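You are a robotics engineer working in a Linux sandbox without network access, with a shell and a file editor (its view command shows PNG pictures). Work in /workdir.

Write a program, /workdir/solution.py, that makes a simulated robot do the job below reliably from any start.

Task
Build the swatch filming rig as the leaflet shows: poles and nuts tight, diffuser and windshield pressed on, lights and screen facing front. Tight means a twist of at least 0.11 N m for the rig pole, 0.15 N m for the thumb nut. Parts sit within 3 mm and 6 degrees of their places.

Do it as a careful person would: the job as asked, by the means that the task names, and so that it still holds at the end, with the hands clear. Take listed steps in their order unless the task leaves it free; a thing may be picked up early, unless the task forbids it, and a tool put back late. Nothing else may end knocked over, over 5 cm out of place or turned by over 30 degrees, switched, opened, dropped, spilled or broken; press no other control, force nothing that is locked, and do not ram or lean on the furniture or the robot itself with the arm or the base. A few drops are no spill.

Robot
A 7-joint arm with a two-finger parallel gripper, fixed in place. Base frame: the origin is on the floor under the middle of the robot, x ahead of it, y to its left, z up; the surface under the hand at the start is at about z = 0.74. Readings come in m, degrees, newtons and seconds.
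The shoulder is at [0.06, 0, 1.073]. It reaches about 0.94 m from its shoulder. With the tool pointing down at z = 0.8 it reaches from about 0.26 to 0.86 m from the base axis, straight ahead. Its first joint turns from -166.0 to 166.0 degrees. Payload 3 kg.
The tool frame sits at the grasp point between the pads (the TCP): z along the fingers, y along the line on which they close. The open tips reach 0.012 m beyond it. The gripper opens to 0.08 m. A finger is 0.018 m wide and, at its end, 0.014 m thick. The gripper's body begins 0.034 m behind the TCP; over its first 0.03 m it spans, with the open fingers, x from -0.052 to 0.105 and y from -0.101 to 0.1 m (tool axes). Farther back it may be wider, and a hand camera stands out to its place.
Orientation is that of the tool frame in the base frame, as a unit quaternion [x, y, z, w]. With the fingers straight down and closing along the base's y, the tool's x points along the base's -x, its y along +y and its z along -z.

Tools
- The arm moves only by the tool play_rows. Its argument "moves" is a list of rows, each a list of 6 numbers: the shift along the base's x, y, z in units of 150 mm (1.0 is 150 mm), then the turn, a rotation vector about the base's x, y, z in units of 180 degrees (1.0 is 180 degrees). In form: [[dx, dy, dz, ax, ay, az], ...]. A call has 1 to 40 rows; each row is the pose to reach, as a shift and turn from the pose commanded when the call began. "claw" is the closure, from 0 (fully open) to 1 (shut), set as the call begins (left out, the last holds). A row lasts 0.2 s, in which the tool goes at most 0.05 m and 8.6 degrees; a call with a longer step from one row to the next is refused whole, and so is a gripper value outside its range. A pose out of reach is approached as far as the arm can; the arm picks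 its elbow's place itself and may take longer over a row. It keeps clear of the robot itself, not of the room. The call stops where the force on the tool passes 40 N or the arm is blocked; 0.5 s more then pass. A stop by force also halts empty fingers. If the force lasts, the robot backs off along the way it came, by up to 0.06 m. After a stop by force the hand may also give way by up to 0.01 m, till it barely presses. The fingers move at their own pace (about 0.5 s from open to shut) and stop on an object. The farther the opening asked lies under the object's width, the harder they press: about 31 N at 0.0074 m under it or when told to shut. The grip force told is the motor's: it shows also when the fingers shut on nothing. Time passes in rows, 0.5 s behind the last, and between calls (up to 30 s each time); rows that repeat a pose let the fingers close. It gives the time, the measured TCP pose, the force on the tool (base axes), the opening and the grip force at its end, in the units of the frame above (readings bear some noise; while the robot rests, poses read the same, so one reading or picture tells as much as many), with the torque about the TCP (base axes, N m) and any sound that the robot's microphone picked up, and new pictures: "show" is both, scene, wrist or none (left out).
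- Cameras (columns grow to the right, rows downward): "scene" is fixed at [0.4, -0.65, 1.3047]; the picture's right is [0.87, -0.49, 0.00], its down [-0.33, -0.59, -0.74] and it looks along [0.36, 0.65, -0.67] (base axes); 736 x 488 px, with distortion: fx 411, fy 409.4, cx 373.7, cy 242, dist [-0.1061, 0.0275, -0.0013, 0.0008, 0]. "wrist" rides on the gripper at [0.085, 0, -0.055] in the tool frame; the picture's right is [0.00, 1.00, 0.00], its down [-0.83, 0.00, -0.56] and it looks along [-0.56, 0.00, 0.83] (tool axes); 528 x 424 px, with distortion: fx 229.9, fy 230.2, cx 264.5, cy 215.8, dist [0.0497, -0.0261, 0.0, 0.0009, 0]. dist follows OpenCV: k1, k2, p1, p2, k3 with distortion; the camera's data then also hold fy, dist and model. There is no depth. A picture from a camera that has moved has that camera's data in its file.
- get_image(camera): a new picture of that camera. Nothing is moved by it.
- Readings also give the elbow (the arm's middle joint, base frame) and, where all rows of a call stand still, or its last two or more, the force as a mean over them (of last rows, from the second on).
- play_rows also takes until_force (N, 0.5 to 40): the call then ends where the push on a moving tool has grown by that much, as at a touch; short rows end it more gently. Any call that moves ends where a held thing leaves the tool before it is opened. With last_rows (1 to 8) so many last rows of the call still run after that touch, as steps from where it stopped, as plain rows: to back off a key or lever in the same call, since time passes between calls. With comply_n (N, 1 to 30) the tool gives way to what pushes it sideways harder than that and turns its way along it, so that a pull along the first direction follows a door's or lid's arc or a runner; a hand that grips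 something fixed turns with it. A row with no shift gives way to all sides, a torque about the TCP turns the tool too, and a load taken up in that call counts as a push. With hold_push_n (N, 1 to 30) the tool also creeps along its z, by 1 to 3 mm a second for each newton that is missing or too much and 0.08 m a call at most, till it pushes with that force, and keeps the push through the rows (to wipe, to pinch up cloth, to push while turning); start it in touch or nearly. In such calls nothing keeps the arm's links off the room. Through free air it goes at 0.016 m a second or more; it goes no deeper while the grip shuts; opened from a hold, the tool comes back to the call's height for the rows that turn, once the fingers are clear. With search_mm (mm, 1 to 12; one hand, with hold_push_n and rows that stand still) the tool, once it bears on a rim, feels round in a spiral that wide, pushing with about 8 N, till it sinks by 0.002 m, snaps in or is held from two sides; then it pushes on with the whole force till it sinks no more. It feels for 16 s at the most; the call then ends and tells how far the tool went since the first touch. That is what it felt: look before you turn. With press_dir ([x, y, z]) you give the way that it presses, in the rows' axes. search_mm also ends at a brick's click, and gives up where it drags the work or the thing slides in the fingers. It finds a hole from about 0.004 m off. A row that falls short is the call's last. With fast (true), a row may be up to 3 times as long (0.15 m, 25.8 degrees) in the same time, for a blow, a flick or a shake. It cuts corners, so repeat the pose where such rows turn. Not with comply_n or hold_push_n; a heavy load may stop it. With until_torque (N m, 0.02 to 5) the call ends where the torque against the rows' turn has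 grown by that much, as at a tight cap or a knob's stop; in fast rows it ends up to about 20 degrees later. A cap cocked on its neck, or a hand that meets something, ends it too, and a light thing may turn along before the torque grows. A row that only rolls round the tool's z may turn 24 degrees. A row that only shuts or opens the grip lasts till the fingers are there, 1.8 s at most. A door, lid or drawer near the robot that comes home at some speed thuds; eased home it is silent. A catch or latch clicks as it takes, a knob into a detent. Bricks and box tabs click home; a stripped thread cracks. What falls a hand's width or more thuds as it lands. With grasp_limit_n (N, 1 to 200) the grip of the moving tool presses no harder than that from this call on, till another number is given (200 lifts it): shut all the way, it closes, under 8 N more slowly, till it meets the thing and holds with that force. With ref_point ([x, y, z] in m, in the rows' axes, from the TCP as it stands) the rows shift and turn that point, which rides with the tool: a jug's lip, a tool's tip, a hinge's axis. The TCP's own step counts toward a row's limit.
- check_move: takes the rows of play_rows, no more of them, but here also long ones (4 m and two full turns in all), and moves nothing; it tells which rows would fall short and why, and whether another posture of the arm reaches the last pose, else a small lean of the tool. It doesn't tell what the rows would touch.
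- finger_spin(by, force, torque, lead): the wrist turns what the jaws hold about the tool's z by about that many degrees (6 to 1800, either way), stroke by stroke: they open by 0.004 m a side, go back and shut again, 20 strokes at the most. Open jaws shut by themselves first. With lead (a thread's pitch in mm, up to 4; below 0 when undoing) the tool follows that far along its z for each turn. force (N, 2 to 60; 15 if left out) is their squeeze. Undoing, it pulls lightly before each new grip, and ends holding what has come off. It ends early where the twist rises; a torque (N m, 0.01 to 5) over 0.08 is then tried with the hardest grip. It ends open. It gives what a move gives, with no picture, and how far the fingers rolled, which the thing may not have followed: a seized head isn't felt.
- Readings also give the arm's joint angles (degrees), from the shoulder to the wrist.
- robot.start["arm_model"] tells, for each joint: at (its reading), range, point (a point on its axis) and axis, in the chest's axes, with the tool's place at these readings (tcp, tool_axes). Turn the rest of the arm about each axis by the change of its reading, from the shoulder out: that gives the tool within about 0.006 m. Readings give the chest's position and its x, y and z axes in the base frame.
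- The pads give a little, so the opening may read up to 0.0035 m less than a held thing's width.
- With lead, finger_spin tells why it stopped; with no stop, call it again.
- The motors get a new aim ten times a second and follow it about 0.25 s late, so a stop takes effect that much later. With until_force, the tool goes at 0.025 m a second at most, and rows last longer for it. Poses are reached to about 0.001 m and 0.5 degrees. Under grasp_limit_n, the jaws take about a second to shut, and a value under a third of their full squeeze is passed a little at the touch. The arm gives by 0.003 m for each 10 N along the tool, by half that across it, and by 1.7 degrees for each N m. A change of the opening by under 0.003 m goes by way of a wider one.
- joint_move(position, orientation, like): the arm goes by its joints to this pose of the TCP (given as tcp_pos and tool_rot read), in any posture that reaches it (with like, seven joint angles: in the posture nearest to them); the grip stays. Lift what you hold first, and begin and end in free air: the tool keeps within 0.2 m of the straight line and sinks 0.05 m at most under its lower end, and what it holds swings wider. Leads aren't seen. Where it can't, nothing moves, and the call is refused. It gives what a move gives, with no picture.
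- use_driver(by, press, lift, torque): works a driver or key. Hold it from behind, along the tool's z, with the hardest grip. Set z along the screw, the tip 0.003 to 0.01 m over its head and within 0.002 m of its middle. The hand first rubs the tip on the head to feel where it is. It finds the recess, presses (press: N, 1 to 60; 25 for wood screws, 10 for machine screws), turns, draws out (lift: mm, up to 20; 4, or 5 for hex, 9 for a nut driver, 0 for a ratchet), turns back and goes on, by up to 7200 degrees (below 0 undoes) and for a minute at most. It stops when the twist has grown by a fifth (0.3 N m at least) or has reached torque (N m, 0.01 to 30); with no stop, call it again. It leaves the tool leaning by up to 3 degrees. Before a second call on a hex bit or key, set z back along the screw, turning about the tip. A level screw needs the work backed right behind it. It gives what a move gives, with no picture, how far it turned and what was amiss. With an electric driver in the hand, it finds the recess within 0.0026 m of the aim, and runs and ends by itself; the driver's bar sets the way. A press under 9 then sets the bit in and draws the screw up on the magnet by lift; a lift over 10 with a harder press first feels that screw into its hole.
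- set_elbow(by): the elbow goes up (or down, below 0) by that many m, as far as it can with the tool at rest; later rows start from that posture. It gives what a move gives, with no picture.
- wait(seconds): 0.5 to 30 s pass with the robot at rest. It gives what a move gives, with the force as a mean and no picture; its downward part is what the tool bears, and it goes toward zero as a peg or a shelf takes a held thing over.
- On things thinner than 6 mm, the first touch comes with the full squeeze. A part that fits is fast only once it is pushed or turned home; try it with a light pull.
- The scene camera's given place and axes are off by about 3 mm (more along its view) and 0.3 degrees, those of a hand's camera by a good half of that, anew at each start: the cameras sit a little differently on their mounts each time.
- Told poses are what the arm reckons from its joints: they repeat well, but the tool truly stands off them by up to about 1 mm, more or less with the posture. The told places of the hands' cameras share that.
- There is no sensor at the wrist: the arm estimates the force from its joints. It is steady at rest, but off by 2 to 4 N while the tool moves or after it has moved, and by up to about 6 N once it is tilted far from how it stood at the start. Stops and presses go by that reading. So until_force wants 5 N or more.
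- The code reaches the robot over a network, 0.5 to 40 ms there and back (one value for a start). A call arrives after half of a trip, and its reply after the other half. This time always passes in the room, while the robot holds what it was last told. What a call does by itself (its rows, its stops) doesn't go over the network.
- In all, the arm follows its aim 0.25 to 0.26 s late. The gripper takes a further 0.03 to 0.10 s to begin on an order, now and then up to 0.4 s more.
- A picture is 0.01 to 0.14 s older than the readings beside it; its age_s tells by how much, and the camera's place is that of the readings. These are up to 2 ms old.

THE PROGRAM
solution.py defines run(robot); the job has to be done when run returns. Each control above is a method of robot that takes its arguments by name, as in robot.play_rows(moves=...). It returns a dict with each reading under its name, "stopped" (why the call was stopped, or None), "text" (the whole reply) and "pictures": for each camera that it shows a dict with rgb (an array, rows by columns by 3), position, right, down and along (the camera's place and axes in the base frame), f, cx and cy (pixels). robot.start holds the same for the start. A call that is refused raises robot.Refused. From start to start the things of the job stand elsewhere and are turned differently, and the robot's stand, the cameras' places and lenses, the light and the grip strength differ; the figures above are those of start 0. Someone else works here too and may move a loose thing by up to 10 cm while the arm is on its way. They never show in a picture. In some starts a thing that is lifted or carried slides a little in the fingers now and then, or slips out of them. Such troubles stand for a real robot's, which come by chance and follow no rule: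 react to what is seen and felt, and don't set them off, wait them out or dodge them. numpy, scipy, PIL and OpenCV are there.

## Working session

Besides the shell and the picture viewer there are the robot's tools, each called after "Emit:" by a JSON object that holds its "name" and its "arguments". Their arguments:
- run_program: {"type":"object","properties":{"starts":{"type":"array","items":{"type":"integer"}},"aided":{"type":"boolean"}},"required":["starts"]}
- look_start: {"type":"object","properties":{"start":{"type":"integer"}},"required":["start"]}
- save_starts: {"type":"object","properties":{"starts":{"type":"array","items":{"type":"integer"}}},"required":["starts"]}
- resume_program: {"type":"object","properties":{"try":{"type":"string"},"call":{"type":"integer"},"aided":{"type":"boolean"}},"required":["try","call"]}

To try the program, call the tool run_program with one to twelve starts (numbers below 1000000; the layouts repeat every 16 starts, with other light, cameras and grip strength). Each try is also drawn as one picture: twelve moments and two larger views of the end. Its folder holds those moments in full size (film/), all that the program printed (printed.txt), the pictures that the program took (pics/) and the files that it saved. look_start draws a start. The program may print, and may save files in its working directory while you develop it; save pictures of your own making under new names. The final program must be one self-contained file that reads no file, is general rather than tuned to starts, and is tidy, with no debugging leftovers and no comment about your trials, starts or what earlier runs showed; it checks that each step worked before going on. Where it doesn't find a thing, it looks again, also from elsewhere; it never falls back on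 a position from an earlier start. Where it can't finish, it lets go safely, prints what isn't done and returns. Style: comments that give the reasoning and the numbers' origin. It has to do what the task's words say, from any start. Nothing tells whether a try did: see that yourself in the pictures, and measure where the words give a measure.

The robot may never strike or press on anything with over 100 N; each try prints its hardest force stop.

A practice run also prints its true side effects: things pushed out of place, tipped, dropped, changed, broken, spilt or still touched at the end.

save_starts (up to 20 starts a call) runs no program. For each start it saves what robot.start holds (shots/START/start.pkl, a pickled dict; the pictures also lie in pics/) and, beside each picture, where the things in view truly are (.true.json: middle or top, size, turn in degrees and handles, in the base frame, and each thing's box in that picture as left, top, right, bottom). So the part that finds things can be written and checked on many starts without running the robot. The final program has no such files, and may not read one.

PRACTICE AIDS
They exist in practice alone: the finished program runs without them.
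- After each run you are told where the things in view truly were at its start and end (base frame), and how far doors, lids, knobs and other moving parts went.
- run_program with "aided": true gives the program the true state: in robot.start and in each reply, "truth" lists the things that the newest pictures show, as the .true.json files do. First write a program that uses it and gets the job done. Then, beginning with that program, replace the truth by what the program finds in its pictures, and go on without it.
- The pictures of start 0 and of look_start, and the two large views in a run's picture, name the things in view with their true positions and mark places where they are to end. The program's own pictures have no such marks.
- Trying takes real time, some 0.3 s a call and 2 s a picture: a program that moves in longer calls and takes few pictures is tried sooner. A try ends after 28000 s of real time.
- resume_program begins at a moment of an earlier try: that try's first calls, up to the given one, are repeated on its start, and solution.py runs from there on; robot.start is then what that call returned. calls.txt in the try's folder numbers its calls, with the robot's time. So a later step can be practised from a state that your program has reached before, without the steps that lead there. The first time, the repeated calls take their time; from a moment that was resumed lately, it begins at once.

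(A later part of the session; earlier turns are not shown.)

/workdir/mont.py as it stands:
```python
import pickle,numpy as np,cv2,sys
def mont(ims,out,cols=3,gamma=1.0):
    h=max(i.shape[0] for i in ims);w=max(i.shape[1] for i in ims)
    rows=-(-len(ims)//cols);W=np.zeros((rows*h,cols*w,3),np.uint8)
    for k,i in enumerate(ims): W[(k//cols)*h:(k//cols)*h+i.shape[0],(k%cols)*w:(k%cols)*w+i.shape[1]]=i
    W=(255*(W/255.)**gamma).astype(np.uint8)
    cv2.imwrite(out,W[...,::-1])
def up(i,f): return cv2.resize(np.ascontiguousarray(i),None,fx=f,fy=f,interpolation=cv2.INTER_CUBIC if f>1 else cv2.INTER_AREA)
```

View /workdir/pics/a.png

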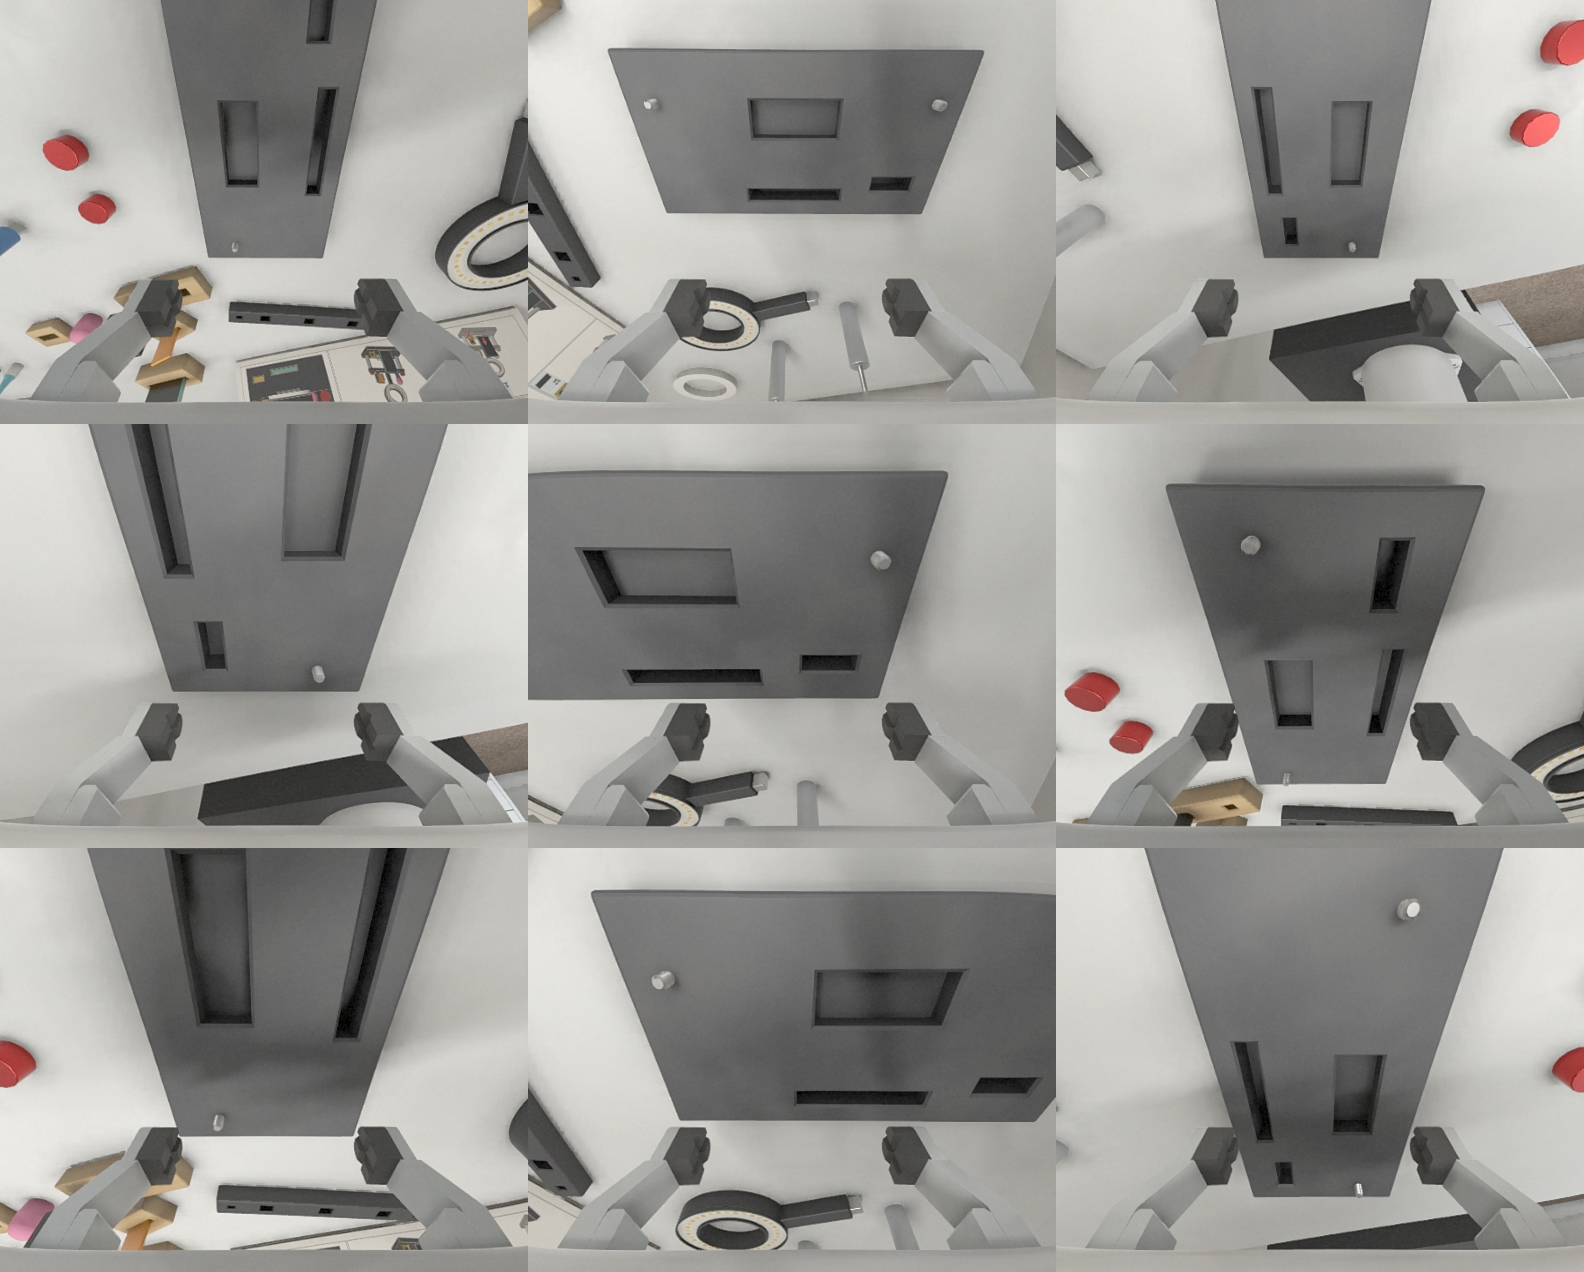

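View /workdir/pics/b.png

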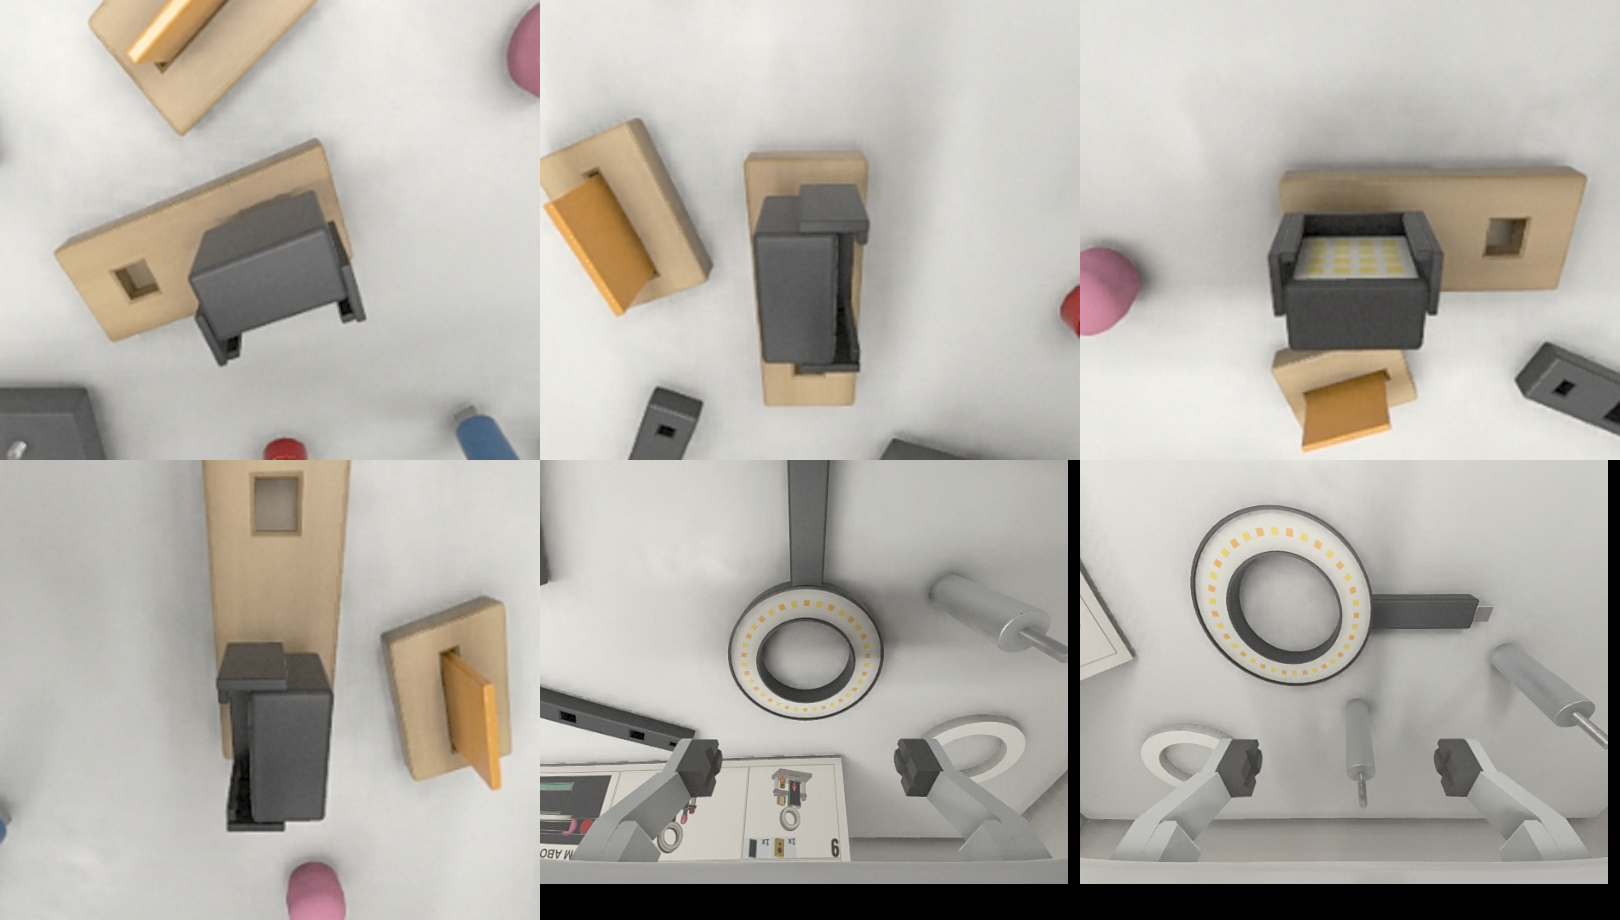

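```bash
cd /workdir; python3 -c "
from mont import *
S=pickle.load(open('runs/004_start0/shots.pkl','rb'))
def g(n): return [c['rgb'] for c in S if c['tag']==n]
ims=[]
for n in ['rig pole','thumb nut','microphone','foam windshield']:
    ims+=[i[130:450,214:534] for i in g(n+' show')]
mont(ims,'pics/a.png',5,0.6)
ims=[]
for n in ['fill light','ring light','diffuser ring']:
    ims+=[up(i[60:488,124:624],0.8) for i in g(n+' show')[:4]]
mont(ims,'pics/b.png',4,0.6)
"
```

```text
(no output)
```

View /workdir/pics/a.png

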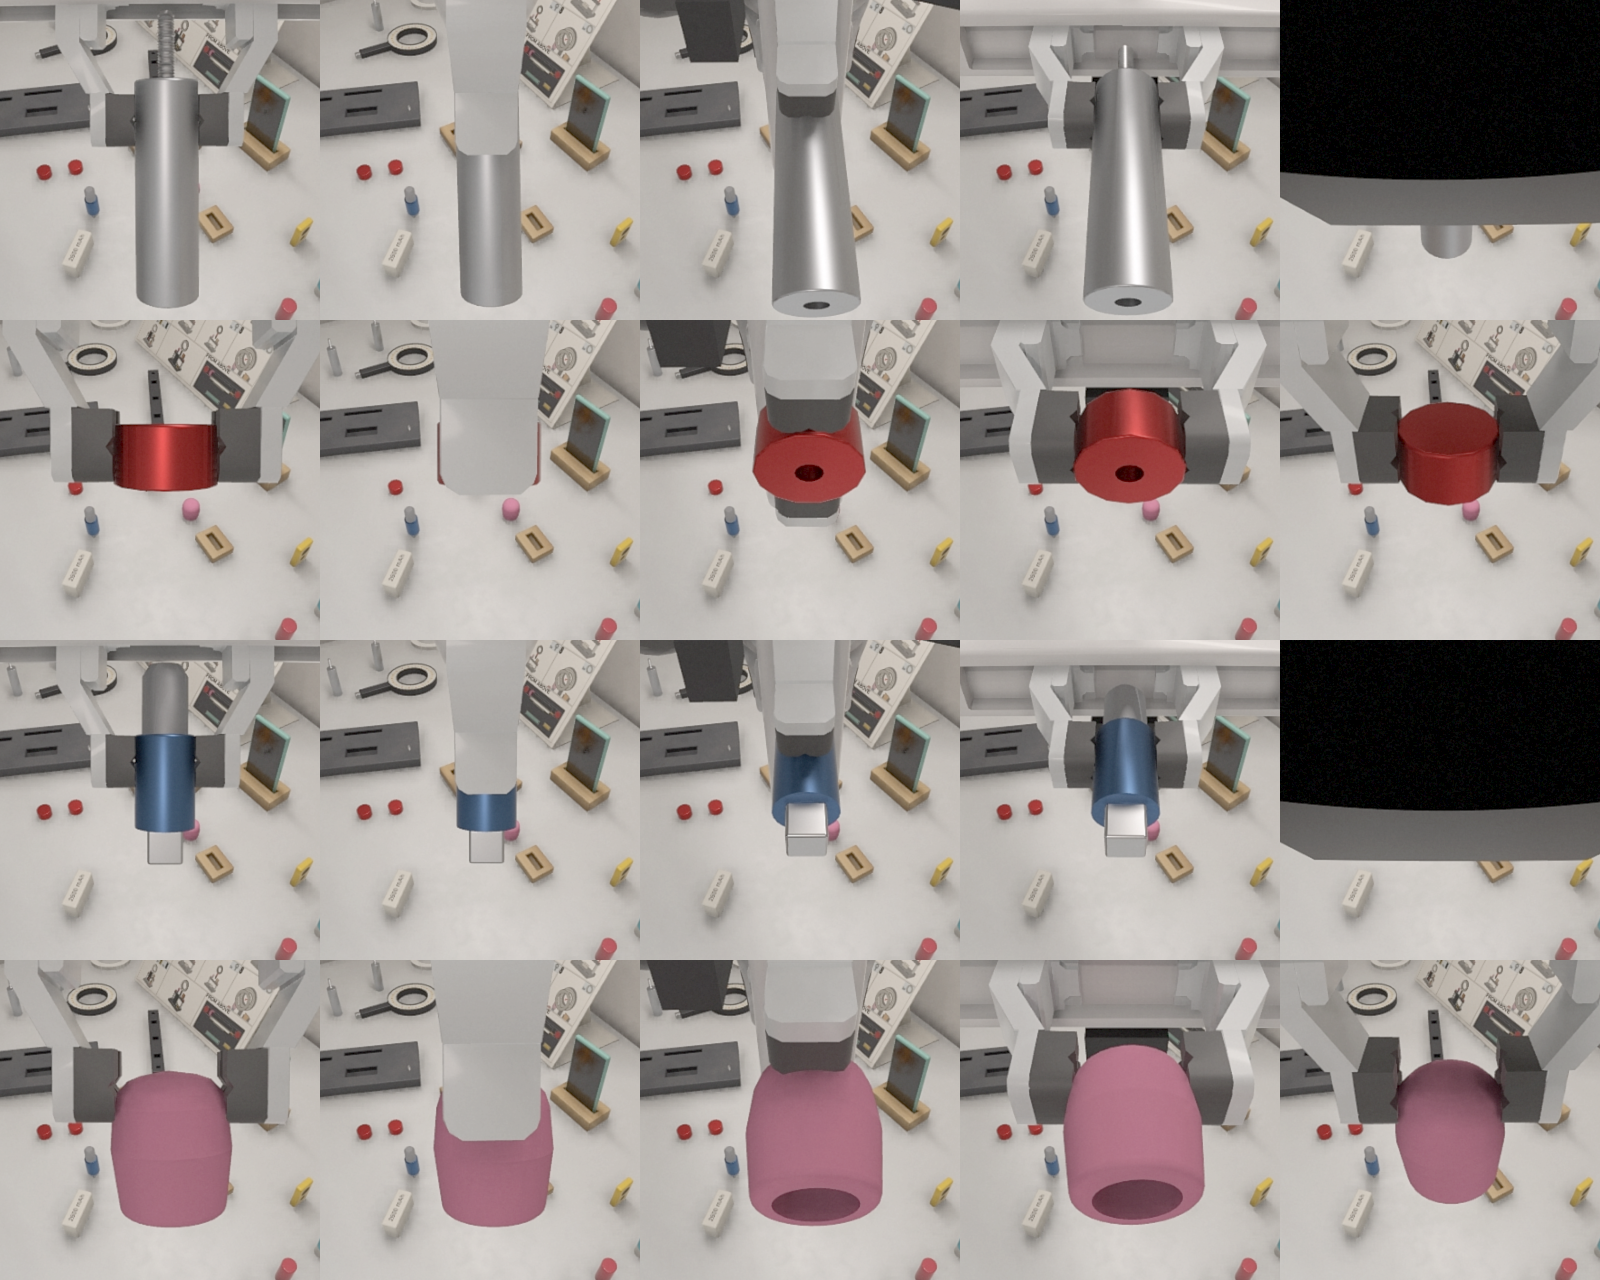

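View /workdir/pics/b.png

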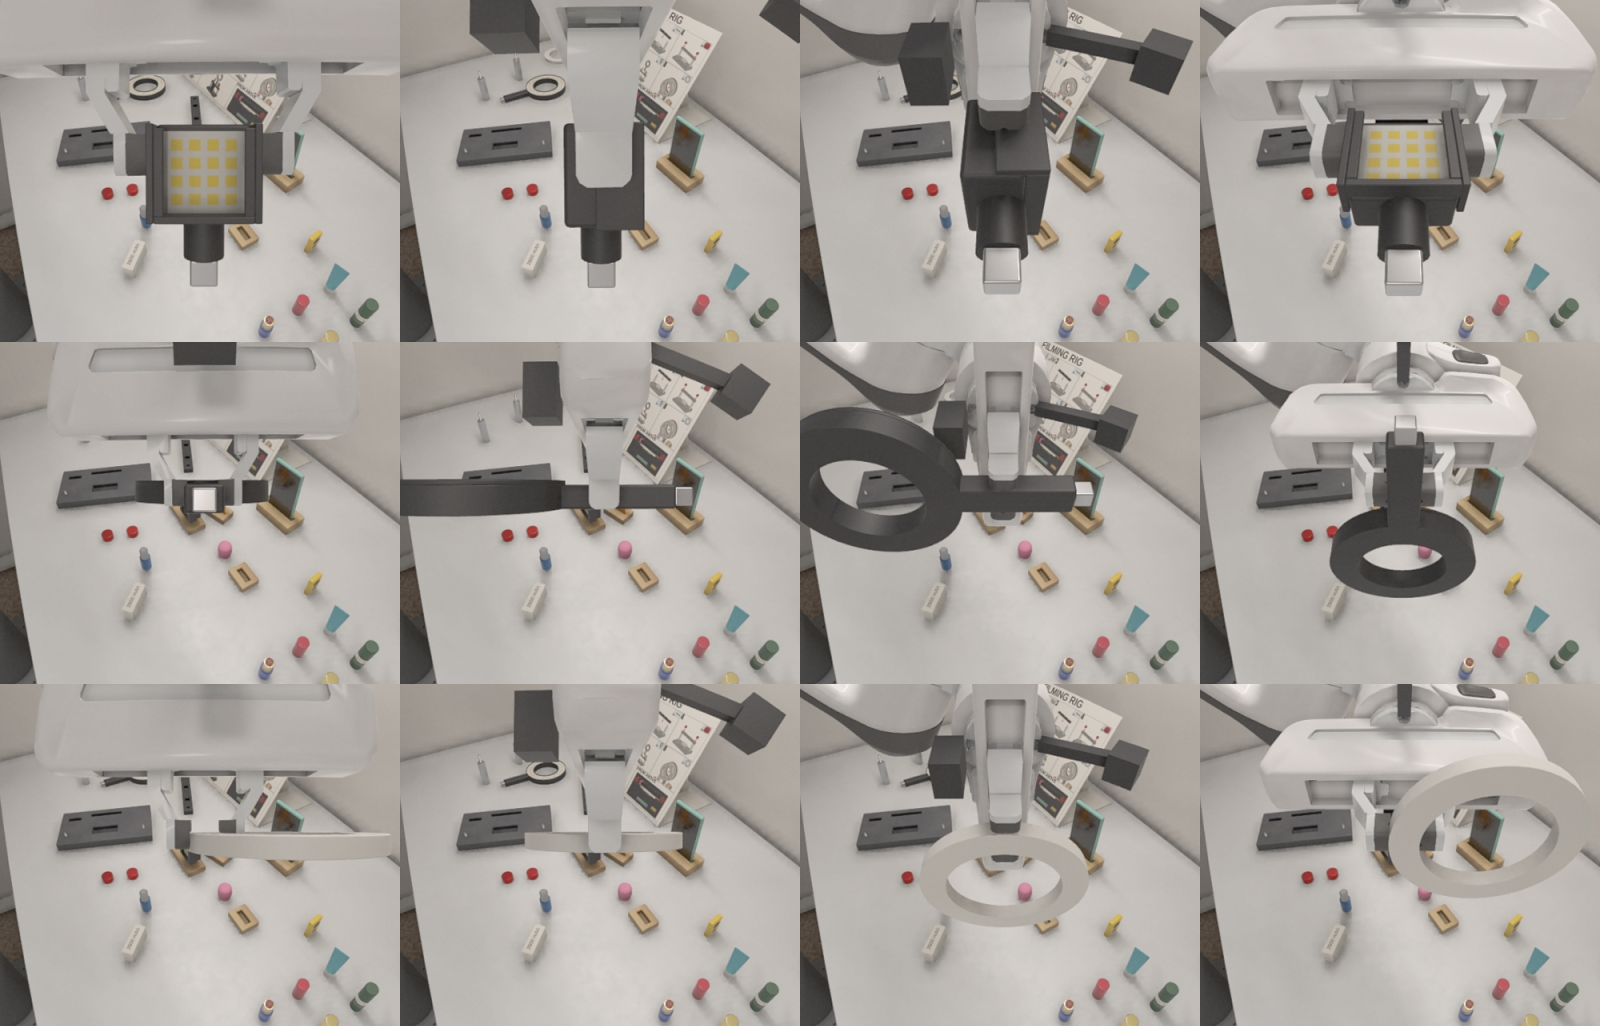

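```bash
cd /workdir; cat >> mont.py <<'E'
from scipy.spatial.transform import Rotation as Rot
def proj(c,P):
    R=np.array([c['right'],c['down'],c['along']]);q=(P-c['position'])@R.T
    x=q[...,0]/q[...,2];y=q[...,1]/q[...,2];k1,k2,p1,p2,k3=c['dist'];r=x*x+y*y;g=1+r*(k1+r*(k2+r*k3))
    return np.stack([(x*g+2*p1*x*y+p2*(r+2*x*x))*c['f']+c['cx'],(y*g+p1*(r+2*y*y)+2*p2*x*y)*c['fy']+c['cy']],-1)
def ortho(c,o,ex,ey,xr,yr,s=5,grid=10):
    X,Y=np.meshgrid(np.arange(xr[0],xr[1],1/s),np.arange(yr[0],yr[1],1/s))
    P=np.array(o)+X[...,None]*np.array(ex)/1000+Y[...,None]*np.array(ey)/1000
    im=cv2.remap(c['rgb'],proj(c,P).astype(np.float32),None,cv2.INTER_CUBIC)
    for x in range(int(np.ceil(xr[0]/grid))*grid,xr[1],grid):
        for y in range(int(np.ceil(yr[0]/grid))*grid,yr[1],grid):
            cv2.drawMarker(im,(int((x-xr[0])*s),int((y-yr[0])*s)),(0,255,0),0,5)
        cv2.putText(im,str(x),(int((x-xr[0])*s)-8,12),0,0.35,(0,255,255))
    for y in range(int(np.ceil(yr[0]/grid))*grid,yr[1],grid): cv2.putText(im,str(y),(0,int((y-yr[0])*s)+4),0,0.35,(0,255,255))
    return im
E
python3 -c "
from mont import *
S=pickle.load(open('runs/004_start0/shots.pkl','rb'))
def g(n): return [c for c in S if c['tag']==n]
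def v(c,ax,xr,yr,s=5,off=0):
    R=Rot.from_quat(c['rot']).as_matrix(); n=R[:,1-ax]*np.sign(R[:,1-ax]@(c['position']-c['tcp']))
    return ortho(c,c['tcp']+n*off,R[:,ax],R[:,2],xr,yr,s)
ims=[v(g(n+' show')[k],1-k,(-40,40),(-45,72),5,o) for n,k,o in [('rig pole',0,0),('microphone',0,0),('foam windshield',0,0),('thumb nut',0,0),('fill light',0,.015),('fill light',1,.021),('fill light',1,.006),('colour filter',1,0)]]
mont(ims,'pics/a.png',4,0.6)
c=g('ring light show')
mont([v(c[1],0,(-100,125),(-130,30),3.5),v(c[0],1,(-112,113),(-130,30),3.5)],'pics/b.png',2,0.6)
"
```

```text
(no output)
```

View /workdir/pics/a.png

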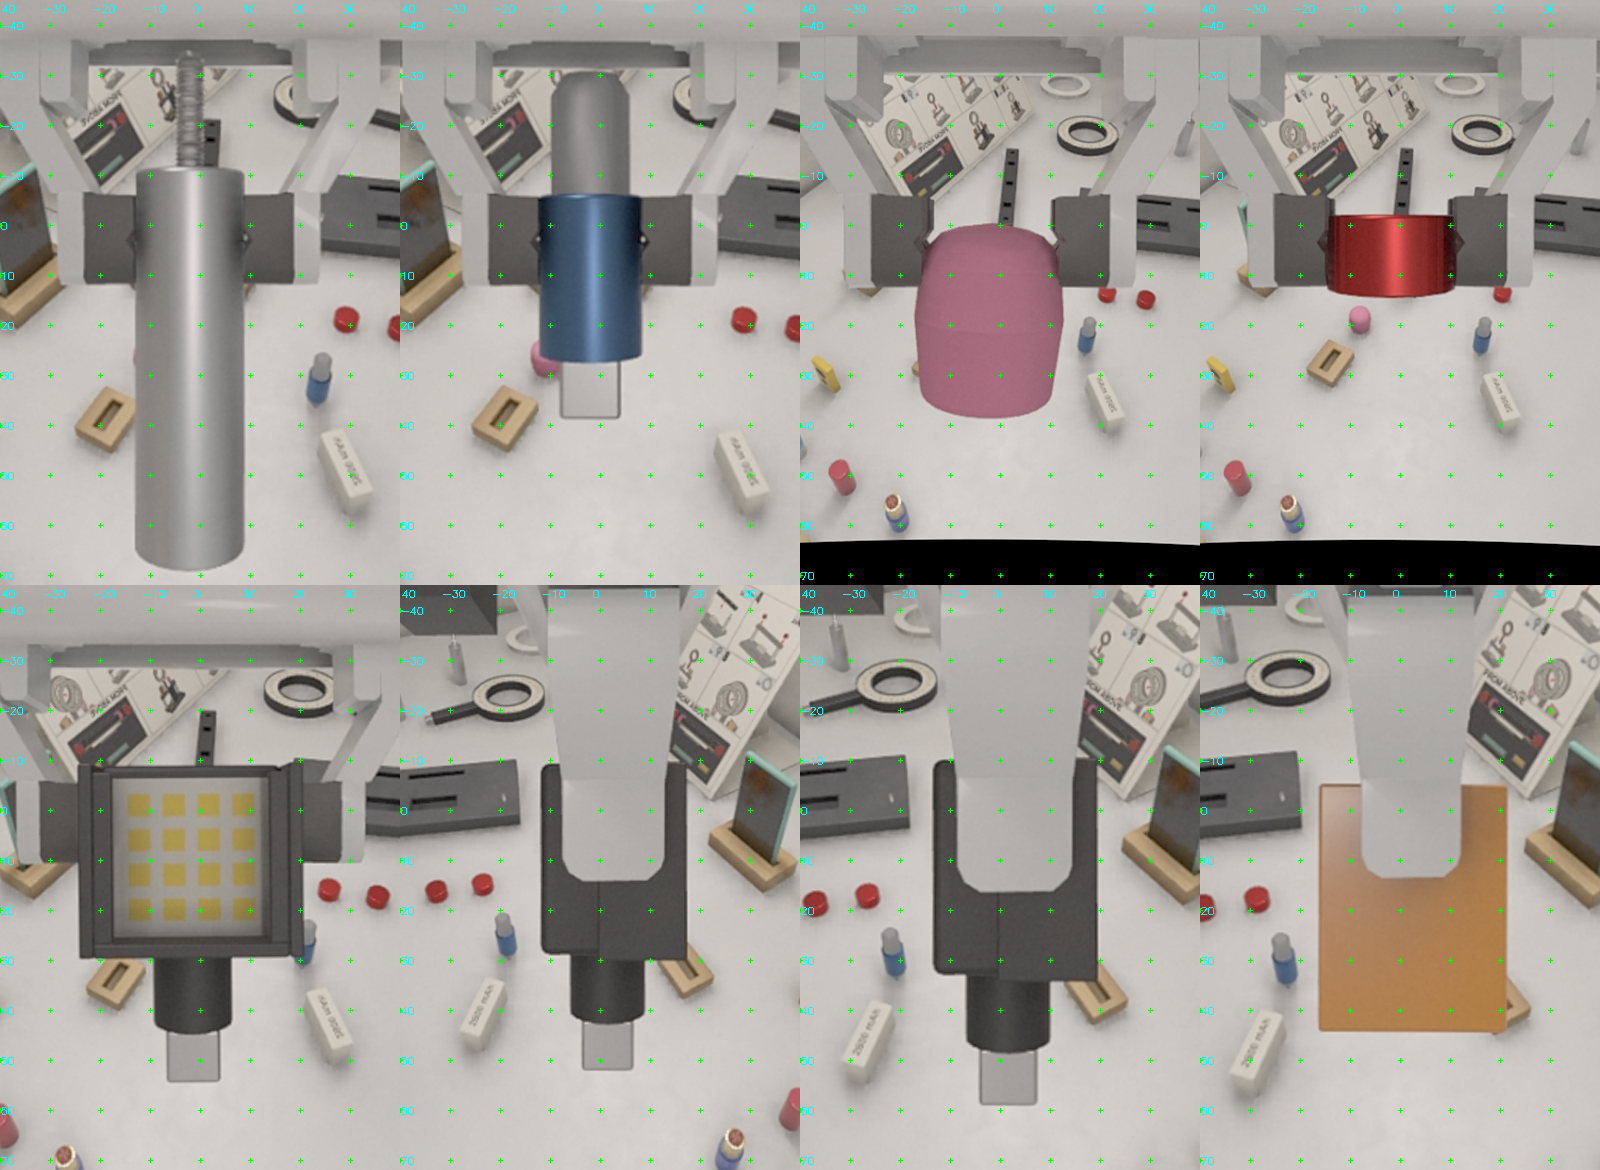

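View /workdir/pics/b.png

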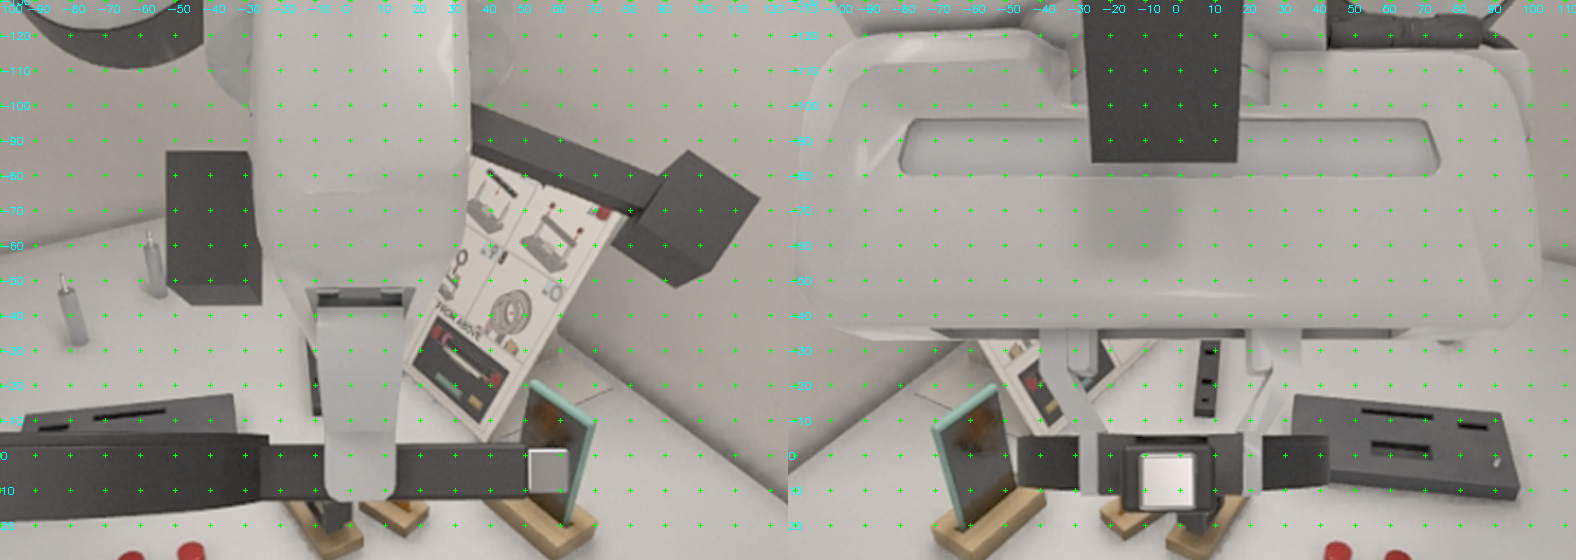

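```bash
cd /workdir; python3 -c "
from mont import *
S=pickle.load(open('runs/004_start0/shots.pkl','rb'))
def g(n): return [c for c in S if c['tag']==n]
def v(c,o,yaw,xr,yr,s=5):
    a=np.radians(yaw)
    return ortho(c,o,[np.cos(a),np.sin(a),0],[-np.sin(a),np.cos(a),0],xr,yr,s)
mont([v(S[1],(.484,.002,.764),160,(-125,125),(-70,70),6),v(g('cross bar pre')[0],(.739,.055,.756),-114,(-125,125),(-70,70),6)[250:600]],'pics/a.png',1,0.5)
cv2.imwrite('pics/a.png',cv2.imread('pics/a.png')[:1190])
mont([c['rgb'] for c in S if c['tag'].endswith('held') and c['gap']>0.001],'pics/b.png',3,0.7)
"
```

```text
(no output)
```

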